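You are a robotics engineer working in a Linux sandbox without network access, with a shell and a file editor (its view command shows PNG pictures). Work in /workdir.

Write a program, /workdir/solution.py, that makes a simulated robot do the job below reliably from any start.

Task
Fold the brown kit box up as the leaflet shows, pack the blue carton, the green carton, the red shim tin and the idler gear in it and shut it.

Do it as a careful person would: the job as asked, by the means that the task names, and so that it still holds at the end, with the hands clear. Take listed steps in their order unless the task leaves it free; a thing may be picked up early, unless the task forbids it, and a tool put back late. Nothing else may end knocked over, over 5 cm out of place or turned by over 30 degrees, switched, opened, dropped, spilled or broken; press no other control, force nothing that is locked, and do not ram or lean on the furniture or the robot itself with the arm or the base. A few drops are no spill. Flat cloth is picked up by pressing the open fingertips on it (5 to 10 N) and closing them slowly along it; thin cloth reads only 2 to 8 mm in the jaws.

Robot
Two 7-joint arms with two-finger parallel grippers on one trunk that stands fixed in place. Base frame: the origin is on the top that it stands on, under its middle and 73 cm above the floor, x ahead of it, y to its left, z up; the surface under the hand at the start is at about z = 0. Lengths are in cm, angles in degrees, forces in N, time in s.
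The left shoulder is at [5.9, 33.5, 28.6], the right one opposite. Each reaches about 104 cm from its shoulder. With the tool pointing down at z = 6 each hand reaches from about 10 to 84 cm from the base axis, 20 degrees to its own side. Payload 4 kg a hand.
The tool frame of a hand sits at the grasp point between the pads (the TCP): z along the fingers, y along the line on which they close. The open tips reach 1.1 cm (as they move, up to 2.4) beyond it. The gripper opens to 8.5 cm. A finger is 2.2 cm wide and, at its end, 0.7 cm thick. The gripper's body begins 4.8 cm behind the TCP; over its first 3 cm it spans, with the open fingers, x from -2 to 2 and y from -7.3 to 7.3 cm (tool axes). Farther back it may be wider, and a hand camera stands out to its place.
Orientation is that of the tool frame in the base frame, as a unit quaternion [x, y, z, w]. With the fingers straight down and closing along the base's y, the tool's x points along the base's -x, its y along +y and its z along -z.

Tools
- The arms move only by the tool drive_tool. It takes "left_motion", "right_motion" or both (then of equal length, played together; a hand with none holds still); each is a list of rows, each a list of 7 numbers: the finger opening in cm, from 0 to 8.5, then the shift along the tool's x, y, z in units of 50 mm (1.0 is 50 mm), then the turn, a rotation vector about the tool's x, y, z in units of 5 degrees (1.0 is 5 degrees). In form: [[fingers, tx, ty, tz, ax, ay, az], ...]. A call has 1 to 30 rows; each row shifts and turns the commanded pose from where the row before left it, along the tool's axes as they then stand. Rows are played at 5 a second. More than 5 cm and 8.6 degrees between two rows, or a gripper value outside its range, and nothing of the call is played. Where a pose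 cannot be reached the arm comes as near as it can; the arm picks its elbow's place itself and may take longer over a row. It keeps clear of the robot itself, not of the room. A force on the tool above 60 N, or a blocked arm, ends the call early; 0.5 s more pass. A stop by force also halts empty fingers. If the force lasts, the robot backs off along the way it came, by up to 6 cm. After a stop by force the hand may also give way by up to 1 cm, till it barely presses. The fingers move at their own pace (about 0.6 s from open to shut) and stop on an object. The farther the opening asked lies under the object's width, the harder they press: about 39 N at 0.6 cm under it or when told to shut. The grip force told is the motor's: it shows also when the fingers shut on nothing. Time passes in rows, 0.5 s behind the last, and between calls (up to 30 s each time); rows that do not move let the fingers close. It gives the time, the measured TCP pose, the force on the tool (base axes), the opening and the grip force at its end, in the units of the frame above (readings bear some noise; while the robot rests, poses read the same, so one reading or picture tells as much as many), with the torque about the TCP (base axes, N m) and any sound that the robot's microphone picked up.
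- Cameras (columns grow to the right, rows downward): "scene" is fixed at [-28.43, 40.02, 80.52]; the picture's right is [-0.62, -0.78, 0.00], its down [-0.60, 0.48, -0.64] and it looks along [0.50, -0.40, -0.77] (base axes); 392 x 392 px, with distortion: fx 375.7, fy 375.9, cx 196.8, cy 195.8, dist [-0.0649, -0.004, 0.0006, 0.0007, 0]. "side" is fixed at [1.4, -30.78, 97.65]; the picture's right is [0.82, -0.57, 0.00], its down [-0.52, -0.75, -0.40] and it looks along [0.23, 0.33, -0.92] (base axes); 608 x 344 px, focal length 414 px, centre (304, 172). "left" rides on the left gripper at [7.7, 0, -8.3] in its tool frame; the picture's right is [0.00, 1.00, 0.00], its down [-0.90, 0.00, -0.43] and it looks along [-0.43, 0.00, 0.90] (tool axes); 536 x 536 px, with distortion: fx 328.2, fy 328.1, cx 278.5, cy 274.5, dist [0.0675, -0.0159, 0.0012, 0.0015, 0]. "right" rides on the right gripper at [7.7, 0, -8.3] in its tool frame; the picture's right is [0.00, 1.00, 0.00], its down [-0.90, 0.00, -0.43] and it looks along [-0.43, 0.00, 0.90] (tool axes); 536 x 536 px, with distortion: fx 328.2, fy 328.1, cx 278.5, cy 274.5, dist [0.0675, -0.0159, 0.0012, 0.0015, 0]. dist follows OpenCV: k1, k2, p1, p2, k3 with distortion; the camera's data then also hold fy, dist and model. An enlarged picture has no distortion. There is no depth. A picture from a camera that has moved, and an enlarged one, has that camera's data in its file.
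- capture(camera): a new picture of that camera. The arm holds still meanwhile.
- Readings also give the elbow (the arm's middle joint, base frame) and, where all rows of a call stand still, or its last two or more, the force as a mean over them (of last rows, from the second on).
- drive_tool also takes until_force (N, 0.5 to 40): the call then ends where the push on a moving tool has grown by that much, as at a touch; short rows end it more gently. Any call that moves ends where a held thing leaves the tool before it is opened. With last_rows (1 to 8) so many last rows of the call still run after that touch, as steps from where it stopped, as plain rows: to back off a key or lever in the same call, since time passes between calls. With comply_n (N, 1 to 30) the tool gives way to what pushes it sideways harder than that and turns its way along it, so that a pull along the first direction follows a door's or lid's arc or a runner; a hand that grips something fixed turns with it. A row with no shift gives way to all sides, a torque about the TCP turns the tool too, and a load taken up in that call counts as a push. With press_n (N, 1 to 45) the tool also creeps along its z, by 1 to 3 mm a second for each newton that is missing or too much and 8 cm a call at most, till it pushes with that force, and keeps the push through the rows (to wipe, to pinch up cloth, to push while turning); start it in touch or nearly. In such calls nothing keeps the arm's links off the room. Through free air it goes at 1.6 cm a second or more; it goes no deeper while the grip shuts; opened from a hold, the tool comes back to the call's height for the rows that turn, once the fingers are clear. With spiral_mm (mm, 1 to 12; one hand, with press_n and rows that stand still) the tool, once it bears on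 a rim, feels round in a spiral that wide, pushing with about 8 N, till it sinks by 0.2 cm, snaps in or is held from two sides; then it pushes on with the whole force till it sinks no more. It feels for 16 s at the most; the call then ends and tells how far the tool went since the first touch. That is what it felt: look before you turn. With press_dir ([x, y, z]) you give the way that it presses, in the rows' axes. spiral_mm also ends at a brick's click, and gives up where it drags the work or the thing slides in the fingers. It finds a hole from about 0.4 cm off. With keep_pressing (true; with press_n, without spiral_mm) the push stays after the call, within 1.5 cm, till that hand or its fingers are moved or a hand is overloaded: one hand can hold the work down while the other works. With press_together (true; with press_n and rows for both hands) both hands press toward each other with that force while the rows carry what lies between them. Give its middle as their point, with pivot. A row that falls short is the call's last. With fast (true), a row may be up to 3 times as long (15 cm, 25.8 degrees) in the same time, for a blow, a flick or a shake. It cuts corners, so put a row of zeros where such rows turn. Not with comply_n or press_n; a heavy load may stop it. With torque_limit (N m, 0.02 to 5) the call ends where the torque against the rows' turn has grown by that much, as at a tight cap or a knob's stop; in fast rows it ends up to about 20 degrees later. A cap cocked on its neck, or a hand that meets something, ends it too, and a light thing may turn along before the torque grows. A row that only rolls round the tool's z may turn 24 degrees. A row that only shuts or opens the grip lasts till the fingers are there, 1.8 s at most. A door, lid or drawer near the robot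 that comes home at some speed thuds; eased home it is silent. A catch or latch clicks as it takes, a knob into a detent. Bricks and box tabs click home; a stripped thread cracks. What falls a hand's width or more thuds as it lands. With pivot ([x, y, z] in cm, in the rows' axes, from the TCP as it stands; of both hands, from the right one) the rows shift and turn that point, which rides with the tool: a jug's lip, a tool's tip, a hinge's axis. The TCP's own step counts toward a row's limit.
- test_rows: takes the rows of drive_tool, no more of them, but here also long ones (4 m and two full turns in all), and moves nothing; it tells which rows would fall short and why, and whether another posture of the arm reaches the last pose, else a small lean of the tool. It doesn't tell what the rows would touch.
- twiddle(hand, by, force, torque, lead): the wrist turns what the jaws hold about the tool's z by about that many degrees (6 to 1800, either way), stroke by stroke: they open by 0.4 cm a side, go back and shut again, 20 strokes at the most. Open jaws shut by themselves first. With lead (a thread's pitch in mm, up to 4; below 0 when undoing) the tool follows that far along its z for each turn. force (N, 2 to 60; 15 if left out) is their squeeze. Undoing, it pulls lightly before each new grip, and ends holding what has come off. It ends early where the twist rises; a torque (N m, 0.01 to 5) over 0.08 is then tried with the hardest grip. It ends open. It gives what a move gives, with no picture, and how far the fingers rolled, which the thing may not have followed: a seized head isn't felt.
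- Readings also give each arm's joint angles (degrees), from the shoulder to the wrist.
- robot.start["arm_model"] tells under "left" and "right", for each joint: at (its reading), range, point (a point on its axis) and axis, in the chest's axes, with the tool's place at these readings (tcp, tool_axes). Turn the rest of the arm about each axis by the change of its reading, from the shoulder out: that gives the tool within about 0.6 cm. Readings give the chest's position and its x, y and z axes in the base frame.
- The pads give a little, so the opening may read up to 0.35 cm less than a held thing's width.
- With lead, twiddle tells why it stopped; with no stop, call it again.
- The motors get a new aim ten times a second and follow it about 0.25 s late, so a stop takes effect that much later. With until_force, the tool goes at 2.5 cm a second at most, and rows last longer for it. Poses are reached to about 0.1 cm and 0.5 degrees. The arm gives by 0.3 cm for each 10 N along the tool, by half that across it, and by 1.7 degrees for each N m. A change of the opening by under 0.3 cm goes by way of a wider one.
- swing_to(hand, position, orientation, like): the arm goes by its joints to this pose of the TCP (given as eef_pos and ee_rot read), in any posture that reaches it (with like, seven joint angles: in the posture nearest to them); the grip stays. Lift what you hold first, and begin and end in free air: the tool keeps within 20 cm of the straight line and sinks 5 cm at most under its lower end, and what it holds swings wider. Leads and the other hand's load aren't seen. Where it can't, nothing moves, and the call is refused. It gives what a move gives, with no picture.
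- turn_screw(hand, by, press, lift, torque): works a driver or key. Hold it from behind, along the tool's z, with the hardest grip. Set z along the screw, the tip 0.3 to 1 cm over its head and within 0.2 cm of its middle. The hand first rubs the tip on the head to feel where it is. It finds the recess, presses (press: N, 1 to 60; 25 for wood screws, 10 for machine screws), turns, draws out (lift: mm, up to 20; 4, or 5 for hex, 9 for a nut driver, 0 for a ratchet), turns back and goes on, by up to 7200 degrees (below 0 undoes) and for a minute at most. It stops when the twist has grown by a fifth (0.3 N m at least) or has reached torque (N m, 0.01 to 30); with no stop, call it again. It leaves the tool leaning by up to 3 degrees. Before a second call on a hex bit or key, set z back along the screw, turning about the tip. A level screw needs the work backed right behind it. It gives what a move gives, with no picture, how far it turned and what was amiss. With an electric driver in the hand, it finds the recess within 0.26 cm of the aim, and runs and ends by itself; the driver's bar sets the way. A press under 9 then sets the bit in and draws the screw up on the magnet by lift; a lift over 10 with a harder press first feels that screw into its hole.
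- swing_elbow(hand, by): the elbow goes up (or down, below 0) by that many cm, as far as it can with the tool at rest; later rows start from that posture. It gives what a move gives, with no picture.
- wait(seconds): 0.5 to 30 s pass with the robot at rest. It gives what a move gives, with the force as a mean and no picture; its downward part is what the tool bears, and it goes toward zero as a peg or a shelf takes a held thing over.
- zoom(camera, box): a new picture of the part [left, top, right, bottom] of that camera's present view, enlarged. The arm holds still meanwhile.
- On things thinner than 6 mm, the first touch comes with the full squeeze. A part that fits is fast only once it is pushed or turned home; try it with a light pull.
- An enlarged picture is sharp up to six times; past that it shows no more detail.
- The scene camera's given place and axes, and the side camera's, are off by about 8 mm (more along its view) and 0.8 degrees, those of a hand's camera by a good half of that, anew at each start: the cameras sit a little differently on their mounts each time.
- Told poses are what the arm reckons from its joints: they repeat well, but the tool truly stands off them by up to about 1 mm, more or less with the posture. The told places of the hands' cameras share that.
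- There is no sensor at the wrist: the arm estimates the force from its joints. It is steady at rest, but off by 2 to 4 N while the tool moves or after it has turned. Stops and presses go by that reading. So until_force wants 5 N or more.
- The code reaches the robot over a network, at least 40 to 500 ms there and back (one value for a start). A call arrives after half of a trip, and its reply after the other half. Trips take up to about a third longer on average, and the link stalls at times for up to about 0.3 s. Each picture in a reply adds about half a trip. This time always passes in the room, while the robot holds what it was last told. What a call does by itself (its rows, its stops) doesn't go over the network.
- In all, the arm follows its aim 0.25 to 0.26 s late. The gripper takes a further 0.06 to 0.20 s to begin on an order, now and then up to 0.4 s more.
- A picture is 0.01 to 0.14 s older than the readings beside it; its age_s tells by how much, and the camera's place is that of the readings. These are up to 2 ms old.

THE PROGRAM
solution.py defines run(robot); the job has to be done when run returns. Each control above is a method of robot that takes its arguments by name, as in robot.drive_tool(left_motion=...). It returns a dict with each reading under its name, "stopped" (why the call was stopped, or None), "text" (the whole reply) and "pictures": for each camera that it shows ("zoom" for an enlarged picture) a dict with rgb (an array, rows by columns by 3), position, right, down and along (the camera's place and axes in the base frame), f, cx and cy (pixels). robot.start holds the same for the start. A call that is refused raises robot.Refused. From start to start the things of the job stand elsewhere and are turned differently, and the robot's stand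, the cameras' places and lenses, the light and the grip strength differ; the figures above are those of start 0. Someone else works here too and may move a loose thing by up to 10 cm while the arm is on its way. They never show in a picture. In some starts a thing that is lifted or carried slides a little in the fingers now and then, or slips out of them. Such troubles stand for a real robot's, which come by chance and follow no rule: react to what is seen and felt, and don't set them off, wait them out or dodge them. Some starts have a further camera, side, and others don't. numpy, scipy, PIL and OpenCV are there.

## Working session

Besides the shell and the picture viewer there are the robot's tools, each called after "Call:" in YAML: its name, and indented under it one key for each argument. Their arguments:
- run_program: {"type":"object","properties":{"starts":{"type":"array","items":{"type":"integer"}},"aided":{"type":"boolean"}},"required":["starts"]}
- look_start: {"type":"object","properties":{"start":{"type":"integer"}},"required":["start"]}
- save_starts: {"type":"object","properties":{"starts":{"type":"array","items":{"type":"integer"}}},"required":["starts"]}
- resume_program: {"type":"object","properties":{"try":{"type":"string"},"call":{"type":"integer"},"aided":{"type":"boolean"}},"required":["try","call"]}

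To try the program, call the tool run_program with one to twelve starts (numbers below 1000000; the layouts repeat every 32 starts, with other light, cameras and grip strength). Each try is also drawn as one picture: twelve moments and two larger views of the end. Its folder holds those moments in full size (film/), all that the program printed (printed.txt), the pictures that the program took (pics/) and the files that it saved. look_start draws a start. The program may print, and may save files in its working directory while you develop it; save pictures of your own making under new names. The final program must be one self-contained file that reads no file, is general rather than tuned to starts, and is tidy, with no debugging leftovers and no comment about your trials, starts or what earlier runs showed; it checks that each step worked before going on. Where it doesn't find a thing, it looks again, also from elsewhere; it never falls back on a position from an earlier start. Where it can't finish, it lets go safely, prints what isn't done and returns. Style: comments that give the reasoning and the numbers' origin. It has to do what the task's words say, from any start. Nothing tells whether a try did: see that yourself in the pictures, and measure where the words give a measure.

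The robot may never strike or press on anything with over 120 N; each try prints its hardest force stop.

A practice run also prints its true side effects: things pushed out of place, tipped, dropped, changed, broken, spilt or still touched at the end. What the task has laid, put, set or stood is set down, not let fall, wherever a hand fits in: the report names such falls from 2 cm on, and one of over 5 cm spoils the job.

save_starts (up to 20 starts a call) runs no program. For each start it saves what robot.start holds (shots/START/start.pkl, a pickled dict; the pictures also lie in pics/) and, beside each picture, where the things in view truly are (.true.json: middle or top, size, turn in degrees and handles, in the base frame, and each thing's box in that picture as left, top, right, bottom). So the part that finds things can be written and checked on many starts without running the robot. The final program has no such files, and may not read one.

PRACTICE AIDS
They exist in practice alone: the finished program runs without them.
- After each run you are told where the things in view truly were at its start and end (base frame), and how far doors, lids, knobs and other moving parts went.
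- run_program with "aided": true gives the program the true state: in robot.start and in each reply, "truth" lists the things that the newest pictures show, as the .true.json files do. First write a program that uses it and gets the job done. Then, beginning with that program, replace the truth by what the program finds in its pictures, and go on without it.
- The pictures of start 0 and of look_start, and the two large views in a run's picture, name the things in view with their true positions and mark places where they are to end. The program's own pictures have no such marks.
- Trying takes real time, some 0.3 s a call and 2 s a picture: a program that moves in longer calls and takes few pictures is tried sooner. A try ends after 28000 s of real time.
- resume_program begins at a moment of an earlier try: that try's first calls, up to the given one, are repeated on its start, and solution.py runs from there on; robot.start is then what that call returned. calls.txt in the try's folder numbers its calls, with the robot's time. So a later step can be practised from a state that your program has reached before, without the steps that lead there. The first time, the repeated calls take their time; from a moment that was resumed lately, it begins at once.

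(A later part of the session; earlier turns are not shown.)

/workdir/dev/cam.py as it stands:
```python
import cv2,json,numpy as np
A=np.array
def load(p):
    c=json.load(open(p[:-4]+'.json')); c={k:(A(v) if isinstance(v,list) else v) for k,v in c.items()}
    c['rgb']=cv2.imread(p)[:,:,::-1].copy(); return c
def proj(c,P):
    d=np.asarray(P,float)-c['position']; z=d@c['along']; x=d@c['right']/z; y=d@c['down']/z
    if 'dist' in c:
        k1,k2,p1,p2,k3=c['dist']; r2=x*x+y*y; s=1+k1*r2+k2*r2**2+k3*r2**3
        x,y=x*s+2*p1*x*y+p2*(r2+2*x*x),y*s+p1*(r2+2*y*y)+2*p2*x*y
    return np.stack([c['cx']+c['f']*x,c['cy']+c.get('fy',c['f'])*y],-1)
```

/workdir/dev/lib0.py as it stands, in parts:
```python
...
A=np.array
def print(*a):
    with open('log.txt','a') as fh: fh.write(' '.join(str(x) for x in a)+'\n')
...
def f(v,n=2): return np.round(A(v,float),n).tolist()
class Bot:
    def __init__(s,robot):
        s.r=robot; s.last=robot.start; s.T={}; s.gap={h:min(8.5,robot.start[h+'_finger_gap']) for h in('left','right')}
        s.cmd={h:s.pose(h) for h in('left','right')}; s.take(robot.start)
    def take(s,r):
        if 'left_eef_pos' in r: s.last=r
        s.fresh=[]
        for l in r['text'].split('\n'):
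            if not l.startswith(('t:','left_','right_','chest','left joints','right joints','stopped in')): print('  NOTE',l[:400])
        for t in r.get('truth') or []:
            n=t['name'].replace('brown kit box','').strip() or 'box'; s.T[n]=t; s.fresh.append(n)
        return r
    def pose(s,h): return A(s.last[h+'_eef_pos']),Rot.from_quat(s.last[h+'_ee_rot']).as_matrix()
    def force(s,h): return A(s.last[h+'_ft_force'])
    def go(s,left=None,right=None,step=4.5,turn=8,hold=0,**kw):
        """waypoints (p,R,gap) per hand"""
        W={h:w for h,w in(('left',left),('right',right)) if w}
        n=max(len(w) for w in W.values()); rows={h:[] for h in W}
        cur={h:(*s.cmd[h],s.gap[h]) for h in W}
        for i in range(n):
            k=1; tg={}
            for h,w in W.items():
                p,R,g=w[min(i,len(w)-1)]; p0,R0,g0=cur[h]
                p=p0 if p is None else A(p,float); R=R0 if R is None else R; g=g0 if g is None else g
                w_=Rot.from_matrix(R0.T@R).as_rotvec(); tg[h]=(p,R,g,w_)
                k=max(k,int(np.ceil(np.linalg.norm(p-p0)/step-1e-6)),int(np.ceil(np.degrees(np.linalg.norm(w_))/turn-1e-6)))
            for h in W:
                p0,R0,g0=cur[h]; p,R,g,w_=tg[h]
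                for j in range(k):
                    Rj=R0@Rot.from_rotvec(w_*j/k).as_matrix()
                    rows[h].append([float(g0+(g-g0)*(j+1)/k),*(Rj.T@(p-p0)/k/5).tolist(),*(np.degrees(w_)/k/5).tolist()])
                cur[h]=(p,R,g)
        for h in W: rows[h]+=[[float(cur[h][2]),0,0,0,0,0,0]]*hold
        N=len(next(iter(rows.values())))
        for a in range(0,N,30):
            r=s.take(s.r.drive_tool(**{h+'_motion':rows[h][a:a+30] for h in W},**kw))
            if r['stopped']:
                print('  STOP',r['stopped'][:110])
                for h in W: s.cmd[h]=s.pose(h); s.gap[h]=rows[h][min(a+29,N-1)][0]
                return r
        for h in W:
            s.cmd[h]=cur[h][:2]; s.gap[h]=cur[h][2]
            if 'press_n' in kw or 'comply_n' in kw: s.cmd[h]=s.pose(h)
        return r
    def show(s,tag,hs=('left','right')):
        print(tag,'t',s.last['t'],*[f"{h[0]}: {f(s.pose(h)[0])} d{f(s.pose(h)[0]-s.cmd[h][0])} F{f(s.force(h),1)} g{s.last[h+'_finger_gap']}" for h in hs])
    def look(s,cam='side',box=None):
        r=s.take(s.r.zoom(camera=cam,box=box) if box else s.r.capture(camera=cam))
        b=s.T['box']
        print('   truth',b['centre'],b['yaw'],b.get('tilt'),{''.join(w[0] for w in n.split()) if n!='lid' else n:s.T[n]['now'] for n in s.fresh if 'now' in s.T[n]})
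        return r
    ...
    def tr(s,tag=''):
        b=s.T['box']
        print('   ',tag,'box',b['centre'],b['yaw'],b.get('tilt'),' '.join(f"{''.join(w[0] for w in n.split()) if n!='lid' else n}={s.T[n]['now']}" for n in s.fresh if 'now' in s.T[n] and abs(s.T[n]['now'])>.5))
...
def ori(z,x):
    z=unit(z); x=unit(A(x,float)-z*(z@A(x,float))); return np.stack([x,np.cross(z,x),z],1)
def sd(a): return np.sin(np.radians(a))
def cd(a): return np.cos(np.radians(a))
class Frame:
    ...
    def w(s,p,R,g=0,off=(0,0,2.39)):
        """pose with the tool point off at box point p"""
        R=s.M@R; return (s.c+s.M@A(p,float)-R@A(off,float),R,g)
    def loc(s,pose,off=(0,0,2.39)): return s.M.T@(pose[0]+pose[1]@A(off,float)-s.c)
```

View /workdir/v/a.png

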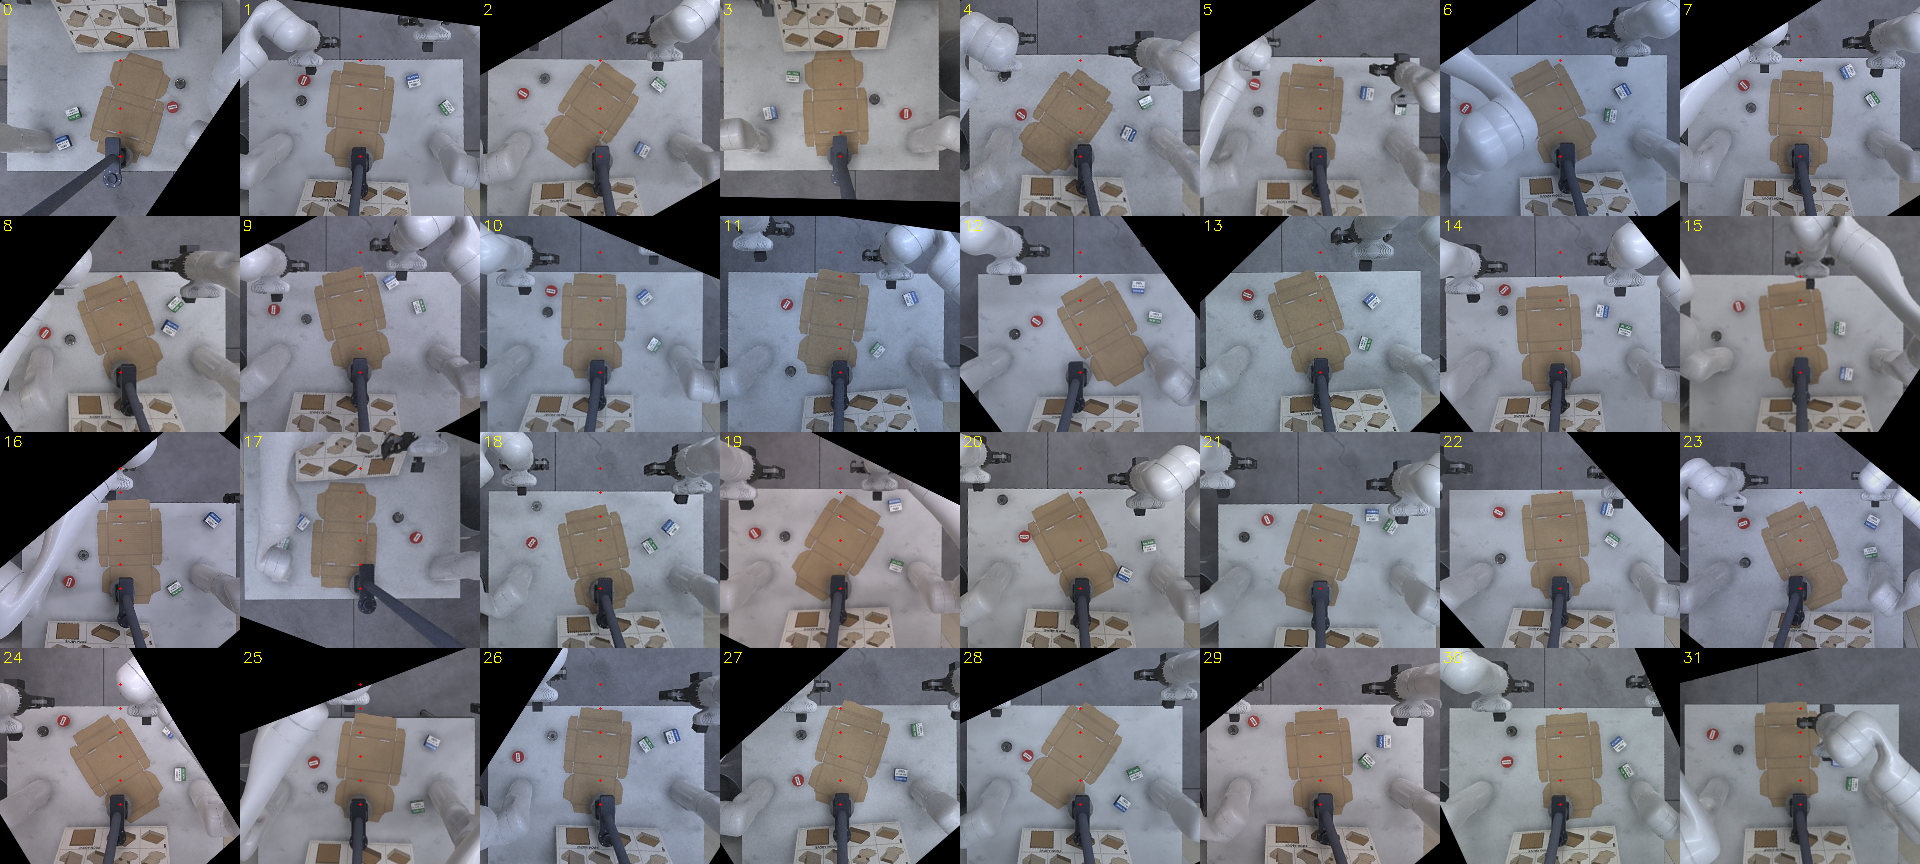

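```bash
cd /workdir && python3 - <<'E'
s=open('dev/lib0.py').read()
s=s.replace("if r['stopped']:\n                print('  STOP',r['stopped'][:110])","if r['stopped'] or 'out of reach' in r['text']:\n                print('  STOP',str(r['stopped'])[:110])\n                if 'as was asked' not in str(r['stopped']): raise Halt()")
s=s.replace("class Bot:","class Halt(Exception): pass\nclass Bot:")
s+='''
class Arm:
    def __init__(s,start,h):
        m=start['arm_model'][h]; s.at=A(m['at']); s.rng=A(m['range']); s.pt=A(m['point'])+start['chest position']; s.ax=A(m['axis'])
        s.ax/=np.linalg.norm(s.ax,axis=1)[:,None]
        s.p0=A(m['tcp'])+start['chest position']; s.R0=A(m['tool_axes']).T
    def fk(s,q):
        R=np.eye(3); t=np.zeros(3); pts=[]; axs=[]
        E=Rot.from_rotvec(s.ax*np.radians(A(q)-s.at)[:,None]).as_matrix()
        for i in range(7):
            pts.append(R@s.pt[i]+t); axs.append(R@s.ax[i]); t=R@(s.pt[i]-E[i]@s.pt[i])+t; R=R@E[i]
        return R@s.p0+t,R@s.R0,A(pts),A(axs)
    def ik(s,p,R,q,n=60):
        q=A(q,float)
        for _ in range(n):
            p1,R1,P,X=s.fk(q); e=np.r_[(p-p1)/30,Rot.from_matrix(R@R1.T).as_rotvec()]
            J=np.r_[np.cross(X,p1-P).T/30,X.T,[[0,0,.3,0,0,0,0]]]; e=np.r_[e,-.3*np.radians(q[2])]
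            d=np.linalg.solve(J.T@J+1e-4*np.eye(7),J.T@e); q+=np.degrees(d)*min(1,.4/max(abs(d).max(),1e-9))
            if abs(d).max()<1e-4: break
        return (q+180)%360-180
def ready(b):
    for h,sg in(('left',1),('right',-1)):
        a=Arm(b.r.start,h); p=A([36.,sg*20,22]); R=ori([0,0,-1],[1,0,0])
        q=a.ik(p,R,[25,20,0,100,0,60,0])
        b.take(b.r.swing_to(hand=h,position=p.tolist(),orientation=Rot.from_matrix(R).as_quat().tolist(),like=q.tolist()))
        b.cmd[h]=(p,R); print(h,f(q,0),b.last[h+'_joint angles'])
def run(robot):
    b=Bot(robot)
    try: main(b)
    except Halt: print('HALT'); b.show('halt'); print(b.last['left_joint angles'],b.last['right_joint angles'])
'''
open('dev/lib0.py','w').write(s)
E
cat > dev/e3.py <<'E'
def main(b):
    ready(b); b.show('ready'); B=Frame(b)
    # two-hand drag, light press
    D=ori([0,0,-1],[-1,0,0])
    b.go(right=[B.w([3,8,5],D)],left=[B.w([3,-8,5],D)]); b.show('a')
    b.go(right=[B.w([3,8,.8],D)],left=[B.w([3,-8,.8],D)])
    b.go(right=[B.w([3,8,0.15],D)],left=[B.w([3,-8,0.15],D)],step=.3); b.show('press'); b.tr()
    b.go(right=[B.w([0,10,0.15],D)],left=[B.w([0,-6,0.15],D)],step=.3); b.show('drag slow'); b.tr()
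    b.go(right=[B.w([0,10,-.2],D)],left=[B.w([0,-6,-.2],D)],step=.3); b.show('press'); b.tr()
    b.go(right=[B.w([-4,12,-.2],D)],left=[B.w([-4,-4,-.2],D)],step=.3); b.show('drag hard'); b.tr()
    b.go(right=[B.w([-4,12,5],D)],left=[B.w([-4,-4,5],D)]); b.tr()
    B=Frame(b)
    Rh=D; Rl=D
    b.go(right=[B.w([0,7.5,5],Rh),B.w([0,7.5,1],Rh)],left=[B.w([0,-15.2,5],Rl),B.w([0,-15.2,1],Rl)])
    b.go(right=[B.w([0,7.5,-.3],Rh)],step=.3); b.show('hold')
    b.go(left=[B.w([0,-15.2,-.5],Rl)],step=.2,until_force=5); b.show('table'); z0=B.loc(b.pose('left'))[2]; print(z0)
    z0+=.08
    b.go(left=[B.w([0,-15.2,z0],Rl)]); b.show('up')
    b.go(left=[B.w([0,-13.5,z0],Rl)],step=.1,until_force=5); b.show('edge'); p=B.loc(b.pose('left')); print(p); b.tr()
    v0=p[1]+.08
    b.go(left=[B.w([0,v0,z0],Rl)]); b.show('pre')
    for a in (5,10,20,30,45):
        b.go(left=[B.w([0,v0+4.3*(1-cd(a)),z0+4.3*sd(a)],Rl)],step=.3); b.show(a,['left']); b.tr()
    if b.T['right side']['now']<10: return
    for a in (60,90,110,130,150):
        r=3.2
        v=-9.15-r*cd(a)-.15*sd(a)-.7 if a>=90 else -9.15-4.3*cd(a)-.85
        z=.15+r*sd(a)-.15*cd(a) if a>=90 else 2
        b.go(left=[B.w([0,v,z],Rl)],step=.5); b.show(a,['left']); b.tr()
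        b.go(left=[B.w([0,-11,3.2],Rl),B.w([0,-15,2.],Rl)] if a>90 else [B.w([0,-15,2.],Rl)],step=1);  b.tr('released')
        if a<150: b.go(left=[B.w([0,-15,0.5],Rl),B.w([0,-12,.5],Rl),B.w([0,-10.5,3],Rl)],step=1)
    for k in range(3):
        b.take(b.r.wait(seconds=5)); b.tr('wait')
E
cat dev/lib0.py dev/e3.py > solution.py
```

```text
(no output)
```

Call:
run_program:
  starts: [31]
  aided: true

```text
start 31: the program ran to its end; ended at 45 s after 20 calls; force stops 0; side effects: kit box is still touched; picture: runs/009_start31/film.png
truly, at the start (base frame, cm): brown kit box middle [25.8, 4.0, 0.2], turned 92.0 degrees; blue carton middle [17.8, -17.1, 1.0], turned 82.0 degrees; brown kit box inside top [25.6, 4.0, 0.3], turned 92.0 degrees; green carton middle [8.0, -22.8, 0.9], turned -4.0 degrees; red shim tin middle [28.8, 34.9, 0.9], turned 161.0 degrees; idler gear middle [22.3, 24.4, 0.9], turned -35.0 degrees; brown kit box left front ear middle [35.5, -6.9, 0.2], turned to -0.0 degrees (shut 90.0, open 0.0); brown kit box wall top middle [37.3, 4.5, 0.2], turned to -0.0 degrees (shut 90.0, open 0.0); brown kit box front wall middle [34.9, 4.4, 0.2], turned to -0.0 degrees (shut 90.0, open 0.0); brown kit box inner wall middle [39.8, 4.6, 0.2], turned to -0.0 degrees (shut 90.0, open 0.0); brown kit box left side middle [26.2, -7.3, 0.2], turned to 0.0 degrees (shut 90.0, open 0.0); brown kit box right front ear middle [34.6, 15.7, 0.2], turned to -0.0 degrees (shut 90.0, open 0.0); brown kit box left back ear middle [17.2, -7.6, 0.2], turned to 0.0 degrees (shut 90.0, open 0.0); brown kit box back wall middle [16.7, 3.7, 0.2], turned to -0.0 degrees (shut 90.0, open 0.0); brown kit box right side middle [25.4, 15.4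, 0.2], turned to 0.0 degrees (shut 90.0, open 0.0); brown kit box right back ear middle [16.4, 15.0, 0.2], turned to 0.0 degrees (shut 90.0, open 0.0)
truly, at the end (base frame, cm): brown kit box middle [31.3, 0.8, 0.2], turned 92.0 degrees; blue carton middle [17.8, -17.1, 1.0], turned 82.0 degrees; brown kit box inside top [31.2, 0.8, 0.3], turned 92.0 degrees; green carton middle [8.0, -22.8, 0.9], turned -4.0 degrees; red shim tin middle [28.8, 34.9, 0.9], turned 161.0 degrees; idler gear middle [22.3, 24.4, 0.9], turned -35.0 degrees; brown kit box left side middle [31.6, -10.5, 0.2], turned to 0.1 degrees (shut 90.0, open 0.0); brown kit box right side middle [31.0, 12.1, 0.2], turned to -0.0 degrees (shut 90.0, open 0.0); brown kit box left back ear middle [22.6, -10.7, 0.2], turned to 0.2 degrees (shut 90.0, open 0.0); brown kit box left front ear middle [40.9, -10.2, 0.2], turned to 0.0 degrees (shut 90.0, open 0.0); brown kit box right back ear middle [22.0, 11.9, 0.2], turned to 0.8 degrees (shut 90.0, open 0.0); brown kit box right front ear middle [40.3, 12.4, 0.2], turned to 0.1 degrees (shut 90.0, open 0.0); brown kit box front wall middle [40.4, 1.1, 0.2], turned to 0.1 degrees (shut 90.0, open 0.0); brown kit box back wall middle [22.3, 0.6, 0.2], turned to -0.0 degrees (shut 90.0, open 0.0); brown kit box wall top middle [42.9, 1.2, 0.2], turned to -0.0 degrees (shut 90.0, open 0.0); brown kit box inner wall middle [45.3, 1.2, 0.2], turned to -0.0 degrees (shut 90.0, open 0.0)
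truly, parts that move: brown kit box left front ear turns from 90 (shut) to 0 (open) degrees: -0 at the start, -0 to -0 on the way, 0 at the end; brown kit box wall top turns from 90 (shut) to 0 (open) degrees: -0 at the start, -0 to -0 on the way, -0 at the end; brown kit box front wall turns from 90 (shut) to 0 (open) degrees: -0 at the start, -0 to 0.1 on the way, 0.1 at the end; brown kit box inner wall turns from 90 (shut) to 0 (open) degrees: -0 at the start, -0 to -0 on the way, -0 at the end; brown kit box left side turns from 90 (shut) to 0 (open) degrees: 0 at the start, 0 to 0.1 on the way, 0.1 at the end; brown kit box right front ear turns from 90 (shut) to 0 (open) degrees: -0 at the start, -0 to 0.1 on the way, 0.1 at the end; brown kit box left back ear turns from 90 (shut) to 0 (open) degrees: 0 at the start, 0 to 0.2 on the way, 0.2 at the end; brown kit box back wall turns from 90 (shut) to 0 (open) degrees: -0 at the start, -0 to 0.1 on the way, -0 at the end
```

```bash
cd /workdir && ./lg 300
```

```text
/workdir/runs/009_start31
21:46:01
left [23.0, 9.0, 0.0, 114.0, 0.0, 57.0, -23.0] [24.7, 8.7, 1.6, 114.5, -0.2, 56.8, -23.0]
right [23.0, 9.0, 0.0, 114.0, 0.0, 57.0, -23.0] [24.0, 8.7, 1.2, 114.5, -0.4, 56.8, -22.6]
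ready t 15.9 l: [35.99, 19.99, 21.98] d[-0.01, -0.01, -0.02] F[-1.8, 3.4, -4.5] g8.5 r: [36.0, -20.0, 22.0] d[0.0, 0.0, 0.0] F[2.7, 0.1, 1.0] g8.5
a t 17.9 l: [22.48, 11.92, 7.44] d[-0.04, 0.03, 0.05] F[-2.3, 4.8, -3.1] g0.0 r: [23.04, -4.08, 7.42] d[-0.04, 0.02, 0.03] F[2.1, 0.5, 2.4] g0.0
press t 19.8 l: [22.56, 11.85, 2.66] d[0.04, -0.04, 0.12] F[-0.4, 4.2, -2.2] g0.0 r: [23.09, -4.07, 2.68] d[0.01, 0.03, 0.14] F[1.9, -0.9, 5.4] g0.0
     box [25.8, 4.0, 0.2] 92.0 0 
drag slow t 23.0 l: [25.55, 10.04, 2.69] d[-0.04, 0.04, 0.15] F[-3.5, 3.2, -0.1] g0.0 r: [26.1, -5.98, 2.68] d[-0.05, 0.01, 0.14] F[-1.0, 2.2, 6.4] g0.0
     box [27.7, 2.9, 0.2] 92.0 0 
press t 24.0 l: [25.55, 10.03, 2.66] d[-0.04, 0.03, 0.47] F[-4.5, 5.0, 10.5] g0.0 r: [26.11, -5.98, 2.65] d[-0.04, 0.01, 0.46] F[-1.8, -0.4, 16.2] g0.0
     box [27.7, 2.9, 0.2] 92.0 0 
drag hard t 27.6 l: [29.54, 8.27, 2.64] d[-0.12, 0.13, 0.45] F[-7.7, 7.3, 10.8] g0.0 r: [30.14, -7.6, 2.67] d[-0.08, 0.25, 0.48] F[-3.6, 2.3, 14.5] g0.0
     box [31.3, 1.4, 0.2] 92.0 0 
     box [31.3, 1.3, 0.2] 92.0 0 
hold t 31.3 l: [30.75, 16.61, 3.4] d[-0.02, 0.12, 0.01] F[-1.7, 3.8, -2.9] g0.0 r: [31.62, -6.08, 2.65] d[0.06, 0.12, 0.56] F[-1.7, -2.6, 17.6] g0.0
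  STOP stopped in row 7 (left hand): the force on the tool changed by as much as was asked; the commanded pose now li
table t 33.4 l: [30.79, 16.57, 2.39] d[0.0, 0.0, 0.0] F[-0.2, 1.5, 1.6] g0.0 r: [31.62, -6.08, 2.68] d[0.06, 0.12, 0.59] F[1.1, -0.7, 4.2] g0.0
4.778447004305519e-06
up t 34.3 l: [30.81, 16.51, 2.43] d[0.04, 0.02, -0.04] F[-0.8, 0.8, -0.9] g0.0 r: [31.62, -6.08, 2.69] d[0.06, 0.12, 0.6] F[1.2, -0.8, 4.2] g0.0
edge t 38.3 l: [30.84, 14.89, 2.43] d[0.01, 0.1, -0.04] F[0.5, 1.3, 0.5] g0.0 r: [31.62, -6.1, 2.69] d[0.06, 0.1, 0.6] F[1.9, -0.4, 3.0] g0.0
[ -0.01456438 -13.59777511   0.04      ]
     box [31.3, 0.8, 0.2] 92.0 0 
pre t 39.1 l: [30.84, 14.89, 2.43] d[0.01, 0.08, -0.04] F[0.2, 1.0, 0.4] g0.0 r: [31.62, -6.1, 2.69] d[0.06, 0.1, 0.6] F[1.9, -0.7, 2.9] g0.0
5 t 40.1 l: [30.89, 14.85, 2.85] d[0.06, 0.06, 0.01] F[0.1, 0.1, -0.4] g0.0
     box [31.3, 0.8, 0.2] 92.0 0 rbe=0.8
10 t 41.1 l: [30.91, 14.68, 3.24] d[0.08, -0.06, 0.02] F[1.1, -0.3, -1.5] g0.0
     box [31.3, 0.8, 0.2] 92.0 0 rbe=0.8
20 t 42.2 l: [30.86, 14.53, 3.95] d[0.02, -0.02, 0.01] F[0.7, 0.2, -0.3] g0.0
     box [31.3, 0.8, 0.2] 92.0 0 rbe=0.8
30 t 43.4 l: [30.9, 14.25, 4.61] d[0.05, 0.02, -0.01] F[1.7, -0.2, -0.8] g0.0
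     box [31.3, 0.8, 0.2] 92.0 0 rbe=0.8
45 t 44.8 l: [30.92, 13.54, 5.53] d[0.05, -0.01, 0.02] F[2.2, 1.0, -0.8] g0.0
     box [31.3, 0.8, 0.2] 92.0 0 rbe=0.8
```

```bash
cd /workdir && head -12 runs/009_start31/calls.txt | tr '\n' ';'; cat > dev/e3.py <<'E'
def main(b):
    print([k for k in b.r.start if 'left' not in k and 'right' not in k])
    B=Frame(b)
    D=ori([0,0,-1],[-1,0,0])
    Rh=D; Rl=D
    b.go(right=[B.w([0,7.5,5],Rh),B.w([0,7.5,1],Rh)],left=[B.w([0,-14.7,5],Rl),B.w([0,-14.7,1],Rl)])
    z0=.1
    b.go(right=[B.w([0,7.5,-.6],Rh)],left=[B.w([0,-14.7,z0],Rl)],step=.3); b.show('hold')
    for v0 in (-14.2,-14.1,-14.0,-13.9):
        b.go(left=[B.w([0,v0,z0],Rl)],step=.1); b.show('edge'); b.tr()
    for a in (5,10,20,30,45):
        b.go(left=[B.w([0,v0+4.3*(1-cd(a)),z0+4.3*sd(a)],Rl)],step=.3); b.show(a,['left']); b.tr()
    if b.T['right side']['now']<10: return
    for a in (60,90,110,130,150):
        r=3.2
        v=-9.15-r*cd(a)-.15*sd(a)-.7 if a>=90 else -9.15-4.3*cd(a)-.85
        z=.15+r*sd(a)-.15*cd(a) if a>=90 else 2
        b.go(left=[B.w([0,v,z],Rl)],step=.5); b.show(a,['left']); b.tr()
        b.go(left=[B.w([0,-11,3.2],Rl),B.w([0,-15,2.],Rl)] if a>90 else [B.w([0,-15,2.],Rl)],step=1);  b.tr('released')
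        if a<150: b.go(left=[B.w([0,-15,0.5],Rl),B.w([0,-12,.5],Rl),B.w([0,-10.5,3],Rl)],step=1)
    for k in range(3):
        b.take(b.r.wait(seconds=5)); b.tr('wait')
E
cat dev/lib0.py dev/e3.py > solution.py
```

```text
1 7.2 s swing_to;2 15.9 s swing_to;3 17.9 s drive_tool;4 18.7 s drive_tool;5 19.8 s drive_tool;6 23.0 s drive_tool;7 24.0 s drive_tool;8 27.6 s drive_tool;9 28.6 s drive_tool;10 29.8 s drive_tool;11 31.3 s drive_tool;12 33.4 s drive_tool;
```

Call:
resume_program:
  try: "009_start31"
  call: 9
  aided: true

```text
start 31: the program ran to its end; ended at 41 s after 11 calls; force stops 0; side effects: kit box is still touched; picture: runs/010_start31/film.png
truly, at the start (base frame, cm): brown kit box middle [25.8, 4.0, 0.2], turned 92.0 degrees; blue carton middle [17.8, -17.1, 1.0], turned 82.0 degrees; brown kit box inside top [25.6, 4.0, 0.3], turned 92.0 degrees; green carton middle [8.0, -22.8, 0.9], turned -4.0 degrees; red shim tin middle [28.8, 34.9, 0.9], turned 161.0 degrees; idler gear middle [22.3, 24.4, 0.9], turned -35.0 degrees; brown kit box left front ear middle [35.5, -6.9, 0.2], turned to -0.0 degrees (shut 90.0, open 0.0); brown kit box wall top middle [37.3, 4.5, 0.2], turned to -0.0 degrees (shut 90.0, open 0.0); brown kit box front wall middle [34.9, 4.4, 0.2], turned to -0.0 degrees (shut 90.0, open 0.0); brown kit box inner wall middle [39.8, 4.6, 0.2], turned to -0.0 degrees (shut 90.0, open 0.0); brown kit box left side middle [26.2, -7.3, 0.2], turned to 0.0 degrees (shut 90.0, open 0.0); brown kit box right front ear middle [34.6, 15.7, 0.2], turned to -0.0 degrees (shut 90.0, open 0.0); brown kit box left back ear middle [17.2, -7.6, 0.2], turned to 0.0 degrees (shut 90.0, open 0.0); brown kit box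 back wall middle [16.7, 3.7, 0.2], turned to -0.0 degrees (shut 90.0, open 0.0); brown kit box right side middle [25.4, 15.4, 0.2], turned to 0.0 degrees (shut 90.0, open 0.0); brown kit box right back ear middle [16.4, 15.0, 0.2], turned to 0.0 degrees (shut 90.0, open 0.0)
truly, at the end (base frame, cm): brown kit box middle [31.3, 1.3, 0.2], turned 92.0 degrees; blue carton middle [17.8, -17.1, 1.0], turned 82.0 degrees; brown kit box inside top [31.2, 1.3, 0.3], turned 92.0 degrees; green carton middle [8.0, -22.8, 0.9], turned -4.0 degrees; red shim tin middle [28.8, 34.9, 0.9], turned 161.0 degrees; idler gear middle [22.3, 24.4, 0.9], turned -35.0 degrees; brown kit box left side middle [31.7, -10.0, 0.2], turned to 0.1 degrees (shut 90.0, open 0.0); brown kit box right side middle [31.0, 12.7, 0.2], turned to -0.0 degrees (shut 90.0, open 0.0); brown kit box left back ear middle [22.7, -10.2, 0.2], turned to 0.2 degrees (shut 90.0, open 0.0); brown kit box left front ear middle [41.0, -9.7, 0.2], turned to 0.0 degrees (shut 90.0, open 0.0); brown kit box right back ear middle [22.0, 12.3, 0.2], turned to 0.2 degrees (shut 90.0, open 0.0); brown kit box right front ear middle [40.3, 12.9, 0.2], turned to -0.0 degrees (shut 90.0, open 0.0); brown kit box front wall middle [40.4, 1.6, 0.2], turned to 0.1 degrees (shut 90.0, open 0.0); brown kit box back wall middle [22.3, 1.1, 0.2], turned to 0.1 degrees (shut 90.0, open 0.0); brown kit box wall top middle [42.9, 1.7, 0.2], turned to -0.0 degrees (shut 90.0, open 0.0); brown kit box inner wall middle [45.3, 1.8, 0.2], turned to -0.0 degrees (shut 90.0, open 0.0)
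truly, parts that move: brown kit box left front ear turns from 90 (shut) to 0 (open) degrees: -0 at the start, -0 to -0 on the way, 0 at the end; brown kit box wall top turns from 90 (shut) to 0 (open) degrees: -0 at the start, -0 to -0 on the way, -0 at the end; brown kit box front wall turns from 90 (shut) to 0 (open) degrees: -0 at the start, -0 to 0.1 on the way, 0.1 at the end; brown kit box inner wall turns from 90 (shut) to 0 (open) degrees: -0 at the start, -0 to -0 on the way, -0 at the end; brown kit box left side turns from 90 (shut) to 0 (open) degrees: 0 at the start, 0 to 0.1 on the way, 0.1 at the end; brown kit box right front ear turns from 90 (shut) to 0 (open) degrees: -0 at the start, -0 to -0 on the way, -0 at the end; brown kit box left back ear turns from 90 (shut) to 0 (open) degrees: 0 at the start, 0 to 0.2 on the way, 0.2 at the end; brown kit box back wall turns from 90 (shut) to 0 (open) degrees: -0 at the start, -0 to 0.1 on the way, 0.1 at the end
```

```bash
cd /workdir && ./lg 300
```

```text
/workdir/runs/010_start31
21:48:25
['stopped', 'text', 't', 'chest position', 'chest axes', 'truth', 'pictures', 'arm_model']
hold t 31.5 l: [30.77, 16.02, 2.49] d[-0.02, 0.03, 0.0] F[-1.7, 3.4, -2.4] g0.0 r: [31.58, -6.16, 2.64] d[0.02, 0.04, 0.85] F[-2.9, -3.6, 25.1] g0.0
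edge t 33.1 l: [30.76, 15.49, 2.55] d[-0.04, -0.0, 0.06] F[-2.1, 5.1, -2.9] g0.0 r: [31.59, -6.15, 2.64] d[0.03, 0.05, 0.85] F[-2.7, -3.8, 25.2] g0.0
     box [31.3, 1.3, 0.2] 92.0 0 
edge t 33.9 l: [30.82, 15.43, 2.54] d[0.01, 0.04, 0.05] F[-1.1, 4.2, -3.3] g0.0 r: [31.59, -6.15, 2.64] d[0.03, 0.05, 0.85] F[-2.8, -3.8, 25.1] g0.0
     box [31.3, 1.3, 0.2] 92.0 0 
edge t 34.7 l: [30.77, 15.32, 2.57] d[-0.04, 0.03, 0.08] F[-2.3, 4.8, -1.5] g0.0 r: [31.59, -6.15, 2.64] d[0.03, 0.05, 0.85] F[-2.8, -3.9, 25.1] g0.0
     box [31.3, 1.3, 0.2] 92.0 0 
edge t 35.5 l: [30.8, 15.28, 2.57] d[-0.01, 0.09, 0.08] F[-2.5, 6.3, 0.0] g0.0 r: [31.59, -6.15, 2.64] d[0.03, 0.05, 0.85] F[-2.5, -3.6, 25.2] g0.0
     box [31.3, 1.3, 0.2] 92.0 0 
5 t 36.4 l: [30.84, 15.14, 2.88] d[0.02, -0.04, 0.02] F[-0.7, 3.4, -3.8] g0.0
     box [31.3, 1.3, 0.2] 92.0 0 
10 t 37.4 l: [30.81, 15.17, 3.25] d[-0.01, 0.04, 0.01] F[-2.4, 5.2, -3.0] g0.0
     box [31.3, 1.3, 0.2] 92.0 0 
20 t 38.6 l: [30.83, 14.91, 3.94] d[0.01, -0.02, -0.02] F[-2.3, 3.9, -4.3] g0.0
     box [31.3, 1.3, 0.2] 92.0 0 
30 t 39.8 l: [30.81, 14.65, 4.72] d[-0.03, 0.03, 0.08] F[-2.1, 4.3, -3.1] g0.0
     box [31.3, 1.3, 0.2] 92.0 0 
45 t 41.2 l: [30.85, 13.98, 5.58] d[-0.01, 0.05, 0.05] F[-1.7, 4.5, -4.3] g0.0
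     box [31.3, 1.3, 0.2] 92.0 0 
```

```bash
cd /workdir && cat > dev/e4.py <<'E'
def main(b):
    # left camera looks horizontally along -y at the right fingertip
    Rl=ori([0,-cd(25.5),-sd(25.5)],[0,0,-1]); Rl=ori([0,-cd(25.5),sd(25.5)],[0,0,1])
    Rl=ori([sd(25.5),-cd(25.5),0],[1,0,0])
    cam=A([45,5,20.]); pl=cam-Rl@A([7.7,0,-8.3])
    D=ori([0,0,-1],[1,0,0])
    b.go(left=[([40,15,22],D,8.5),(pl,Rl,8.5)],right=[([40,-25,22],D,0),([45,-17,22.39],D,1.0)]); b.show('a')
    b.look('left',[234,215,324,305])
    b.look('left',[134,20,424,310])
    b.go(right=[([45,-17,22.39],D,0)],hold=2)
    b.look('left',[134,20,424,310])
    b.go(right=[([45,-17,22.39],D,8.5)],hold=4)
    b.look('left',[134,20,424,310])
    b.go(right=[([45,-17,22.39],D,0)],hold=4)
    D2=ori([0,0,-1],[0,-1,0])
    b.go(right=[([45,-17,22.39],D2,1.0)]); b.show('a')
    b.look('left',[234,215,324,305])
    b.go(right=[([45,-17,22.39],D2,0)],hold=2)
    b.look('left',[134,20,424,310])
    b.go(right=[([45,-17,22.39],D2,4)],hold=3)
    b.look('left',[134,20,424,310])
    b.go(right=[([45,-17,22.39],D2,8.5)],hold=4)
    b.look('left',[134,20,424,310])
E
cat dev/lib0.py dev/e4.py > solution.py
```

```text
(no output)
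```

Call:
resume_program:
  try: "009_start31"
  call: 9
  aided: true

```text
start 31: the program ran to its end; ended at 50 s after 16 calls; force stops 0; side effects: none; picture: runs/011_start31/film.png
truly, at the start (base frame, cm): brown kit box middle [25.8, 4.0, 0.2], turned 92.0 degrees; blue carton middle [17.8, -17.1, 1.0], turned 82.0 degrees; brown kit box inside top [25.6, 4.0, 0.3], turned 92.0 degrees; green carton middle [8.0, -22.8, 0.9], turned -4.0 degrees; red shim tin middle [28.8, 34.9, 0.9], turned 161.0 degrees; idler gear middle [22.3, 24.4, 0.9], turned -35.0 degrees; brown kit box left front ear middle [35.5, -6.9, 0.2], turned to -0.0 degrees (shut 90.0, open 0.0); brown kit box wall top middle [37.3, 4.5, 0.2], turned to -0.0 degrees (shut 90.0, open 0.0); brown kit box front wall middle [34.9, 4.4, 0.2], turned to -0.0 degrees (shut 90.0, open 0.0); brown kit box inner wall middle [39.8, 4.6, 0.2], turned to -0.0 degrees (shut 90.0, open 0.0); brown kit box left side middle [26.2, -7.3, 0.2], turned to 0.0 degrees (shut 90.0, open 0.0); brown kit box right front ear middle [34.6, 15.7, 0.2], turned to -0.0 degrees (shut 90.0, open 0.0); brown kit box left back ear middle [17.2, -7.6, 0.2], turned to 0.0 degrees (shut 90.0, open 0.0); brown kit box back wall middle [16.7, 3.7, 0.2], turned to -0.0 degrees (shut 90.0, open 0.0); brown kit box right side middle [25.4, 15.4, 0.2], turned to 0.0 degrees (shut 90.0, open 0.0); brown kit box right back ear middle [16.4, 15.0, 0.2], turned to 0.0 degrees (shut 90.0, open 0.0)
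truly, at the end (base frame, cm): brown kit box middle [31.3, 1.3, 0.2], turned 92.0 degrees; blue carton middle [17.8, -17.1, 1.0], turned 82.0 degrees; brown kit box inside top [31.1, 1.3, 0.3], turned 92.0 degrees; green carton middle [8.0, -22.8, 0.9], turned -4.0 degrees; red shim tin middle [28.8, 34.9, 0.9], turned 161.0 degrees; idler gear middle [22.3, 24.4, 0.9], turned -35.0 degrees; brown kit box left front ear middle [40.9, -9.7, 0.2], turned to -0.0 degrees (shut 90.0, open 0.0); brown kit box front wall middle [40.4, 1.6, 0.2], turned to 0.1 degrees (shut 90.0, open 0.0); brown kit box wall top middle [42.9, 1.7, 0.2], turned to -0.0 degrees (shut 90.0, open 0.0); brown kit box inner wall middle [45.3, 1.8, 0.2], turned to -0.0 degrees (shut 90.0, open 0.0); brown kit box left side middle [31.7, -10.0, 0.2], turned to 0.1 degrees (shut 90.0, open 0.0); brown kit box right front ear middle [40.2, 12.9, 0.2], turned to -0.0 degrees (shut 90.0, open 0.0); brown kit box left back ear middle [22.7, -10.2, 0.2], turned to 0.2 degrees (shut 90.0, open 0.0); brown kit box back wall middle [22.2, 1.0, 0.2], turned to 0.1 degrees (shut 90.0, open 0.0); brown kit box right side middle [31.0, 12.6, 0.2], turned to 0.1 degrees (shut 90.0, open 0.0); brown kit box right back ear middle [22.0, 12.3, 0.2], turned to 0.2 degrees (shut 90.0, open 0.0)
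truly, parts that move: brown kit box left front ear turns from 90 (shut) to 0 (open) degrees: -0 at the start, -0 to -0 on the way, -0 at the end; brown kit box wall top turns from 90 (shut) to 0 (open) degrees: -0 at the start, -0 to -0 on the way, -0 at the end; brown kit box front wall turns from 90 (shut) to 0 (open) degrees: -0 at the start, -0 to 0.1 on the way, 0.1 at the end; brown kit box inner wall turns from 90 (shut) to 0 (open) degrees: -0 at the start, -0 to -0 on the way, -0 at the end; brown kit box left side turns from 90 (shut) to 0 (open) degrees: 0 at the start, 0 to 0.1 on the way, 0.1 at the end; brown kit box right front ear turns from 90 (shut) to 0 (open) degrees: -0 at the start, -0 to -0 on the way, -0 at the end; brown kit box left back ear turns from 90 (shut) to 0 (open) degrees: 0 at the start, 0 to 0.2 on the way, 0.2 at the end; brown kit box back wall turns from 90 (shut) to 0 (open) degrees: -0 at the start, -0 to 0.1 on the way, 0.1 at the end
```

```bash
cd /workdir && ./lg 300; python3 - <<'E'
import sys,glob; sys.path.insert(0,'dev')
from cam import *
fs=sorted(glob.glob(sorted(glob.glob('runs/*'))[-1]+'/pics/*zoom.png'))
def rect(f,hw,z0,z1,S):
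    c=load(f); x,z=np.meshgrid(np.arange(-hw,hw,1/S),np.arange(z1,z0,-1/S))
    q=(proj(c,np.stack([45+x,-17+0*x,20+z],-1))-.5).astype(np.float32)
    o=cv2.remap(c['rgb'],q[...,0],q[...,1],cv2.INTER_CUBIC)[:,:,::-1]; o=(255*(o/255.)**.6).astype(np.uint8).copy()
    for a in range(-int(hw),int(hw)+1):
        for k in range(int(z0),int(z1)+1): cv2.circle(o,(int((a+hw)*S),int((z1-k)*S)),1,(0,0,255) if a%5==0 or k%5==0 else (0,255,255),-1)
    return o
top=np.hstack([rect(fs[0],2.5,-1,4,80),rect(fs[4],2.5,-1,4,80),rect(fs[2],10,-1,19,20)])
bot=np.hstack([rect(fs[k],10,-1,19,20) for k in (5,6,7)])
cv2.imwrite('v/a.png',np.vstack([top,bot]))
E
```

```text
/workdir/runs/011_start31
21:51:41
a t 34.4 l: [41.58, -5.83, 19.89] d[-0.04, -0.02, -0.11] F[1.6, 3.7, -4.2] g8.5 r: [45.07, -16.88, 22.23] d[0.07, 0.12, -0.16] F[1.7, -0.6, 1.3] g1.01
  NOTE 5.96 times; it has an f, cx and cy of its own
   truth [31.3, 1.3, 0.2] 92.0 0 {'lfe': -0.0, 'fw': 0.1, 'wt': -0.0, 'iw': -0.0, 'ls': 0.1, 'rfe': -0.0, 'lbe': 0.2, 'bw': 0.1, 'rs': 0.1, 'rbe': 0.2}
  NOTE 1.87 times; it has an f, cx and cy of its own
   truth [31.3, 1.3, 0.2] 92.0 0 {'lfe': -0.0, 'fw': 0.1, 'wt': -0.0, 'iw': -0.0, 'ls': 0.1, 'rfe': -0.0, 'lbe': 0.2, 'bw': 0.1, 'rs': 0.1, 'rbe': 0.2}
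  NOTE 1.87 times; it has an f, cx and cy of its own
   truth [31.3, 1.3, 0.2] 92.0 0 {'lfe': -0.0, 'fw': 0.1, 'wt': -0.0, 'iw': -0.0, 'ls': 0.1, 'rfe': -0.0, 'lbe': 0.2, 'bw': 0.1, 'rs': 0.1, 'rbe': 0.2}
  NOTE 1.87 times; it has an f, cx and cy of its own
   truth [31.3, 1.3, 0.2] 92.0 0 {'lfe': -0.0, 'fw': 0.1, 'wt': -0.0, 'iw': -0.0, 'ls': 0.1, 'rfe': -0.0, 'lbe': 0.2, 'bw': 0.1, 'rs': 0.1, 'rbe': 0.2}
a t 44.2 l: [41.59, -5.83, 19.92] d[-0.03, -0.02, -0.08] F[1.2, 4.4, -3.8] g8.5 r: [45.06, -16.91, 22.26] d[0.06, 0.09, -0.13] F[1.5, -0.1, 1.1] g1.01
  NOTE 5.96 times; it has an f, cx and cy of its own
   truth [31.3, 1.3, 0.2] 92.0 0 {'lfe': -0.0, 'fw': 0.1, 'wt': -0.0, 'iw': -0.0, 'ls': 0.1, 'rfe': -0.0, 'lbe': 0.2, 'bw': 0.1, 'rs': 0.1, 'rbe': 0.2}
  NOTE 1.87 times; it has an f, cx and cy of its own
   truth [31.3, 1.3, 0.2] 92.0 0 {'lfe': -0.0, 'fw': 0.1, 'wt': -0.0, 'iw': -0.0, 'ls': 0.1, 'rfe': -0.0, 'lbe': 0.2, 'bw': 0.1, 'rs': 0.1, 'rbe': 0.2}
  NOTE 1.87 times; it has an f, cx and cy of its own
   truth [31.3, 1.3, 0.2] 92.0 0 {'lfe': -0.0, 'fw': 0.1, 'wt': -0.0, 'iw': -0.0, 'ls': 0.1, 'rfe': -0.0, 'lbe': 0.2, 'bw': 0.1, 'rs': 0.1, 'rbe': 0.2}
  NOTE 1.87 times; it has an f, cx and cy of its own
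   truth [31.3, 1.3, 0.2] 92.0 0 {'lfe': -0.0, 'fw': 0.1, 'wt': -0.0, 'iw': -0.0, 'ls': 0.1, 'rfe': -0.0, 'lbe': 0.2, 'bw': 0.1, 'rs': 0.1, 'rbe': 0.2}
```

View /workdir/v/a.png

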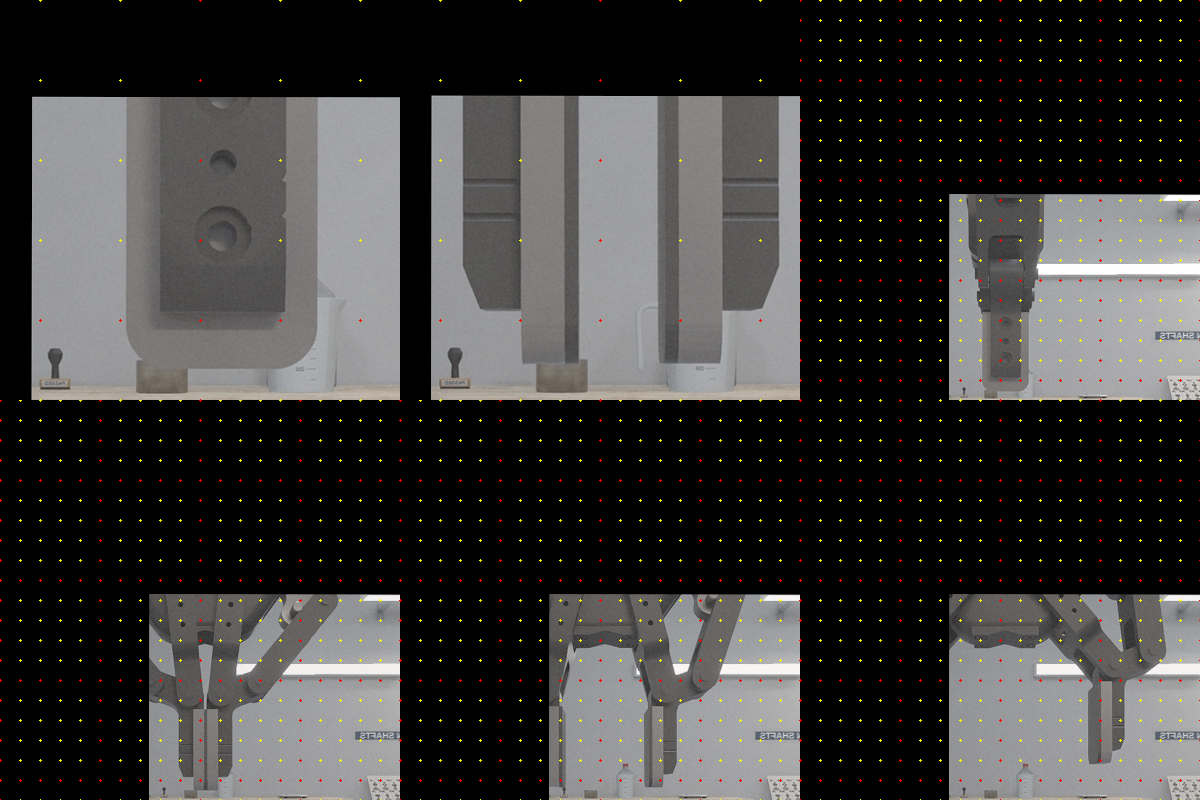

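```bash
cd /workdir && sed -i "s/'right joints','stopped in'))/'right joints','stopped in','stops so')) and 'times; it' not in l/; /print('   truth'/d" dev/lib0.py && cat > dev/e5.py <<'E'
def main(b):
    B=Frame(b)
    D=ori([0,0,-1],[-1,0,0])
    b.go(right=[B.w([0,7.5,5],D),B.w([0,7.5,1],D)],left=[B.w([0,-14.7,5],D)])
    b.go(right=[B.w([0,7.5,-.6],D)],step=.3); b.show('hold')
    for name,g,off,tilt,z0,push in (('back',0,(0,.65,2.39),0,0,.2),('back',0,(0,.65,2.39),5,0.11,.2),
          ('inner',4,(0,-2,2.2),10,.1,.2),('inner',4,(0,-2,2.2),25,.2,.2),('inner',4,(0,-2,2.2),10,0,.5),('back',4,(0,2.65,2.2),-10,0,.2)):
        B=Frame(b)
        R=ori([0,sd(tilt),-cd(tilt)],[-1,0,0]); W=lambda v,z:B.w([0,v,z],R,g,off)
        b.go(left=[W(-14.3,3),W(-14.3,1)],hold=2)
        b.go(left=[W(-14,z0)],step=.3); F0=b.force('left'); p0=B.loc(b.pose('left'),off)
        v0=-13.45+push
        b.go(left=[W(v0,z0)],step=.15); F1=b.force('left'); p1=B.loc(b.pose('left'),off)
        an=[b.T['right side']['now']]
        for a in (4,10):
            b.go(left=[W(v0+4.3*(1-cd(a)),z0+4.3*sd(a))],step=.15); an.append(b.T['right side']['now'])
        print(name,g,tilt,z0,push,'p0',f(p0),f(F0,1),'p1',f(p1),f(F1,1),'F2',f(b.force('left'),1),an,b.T['box']['centre'],b.last['left_finger_gap'])
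        b.go(left=[W(-14.3,1),W(-14.3,3)])
E
cat dev/lib0.py dev/e5.py > solution.py
```

```text
(no output)
```

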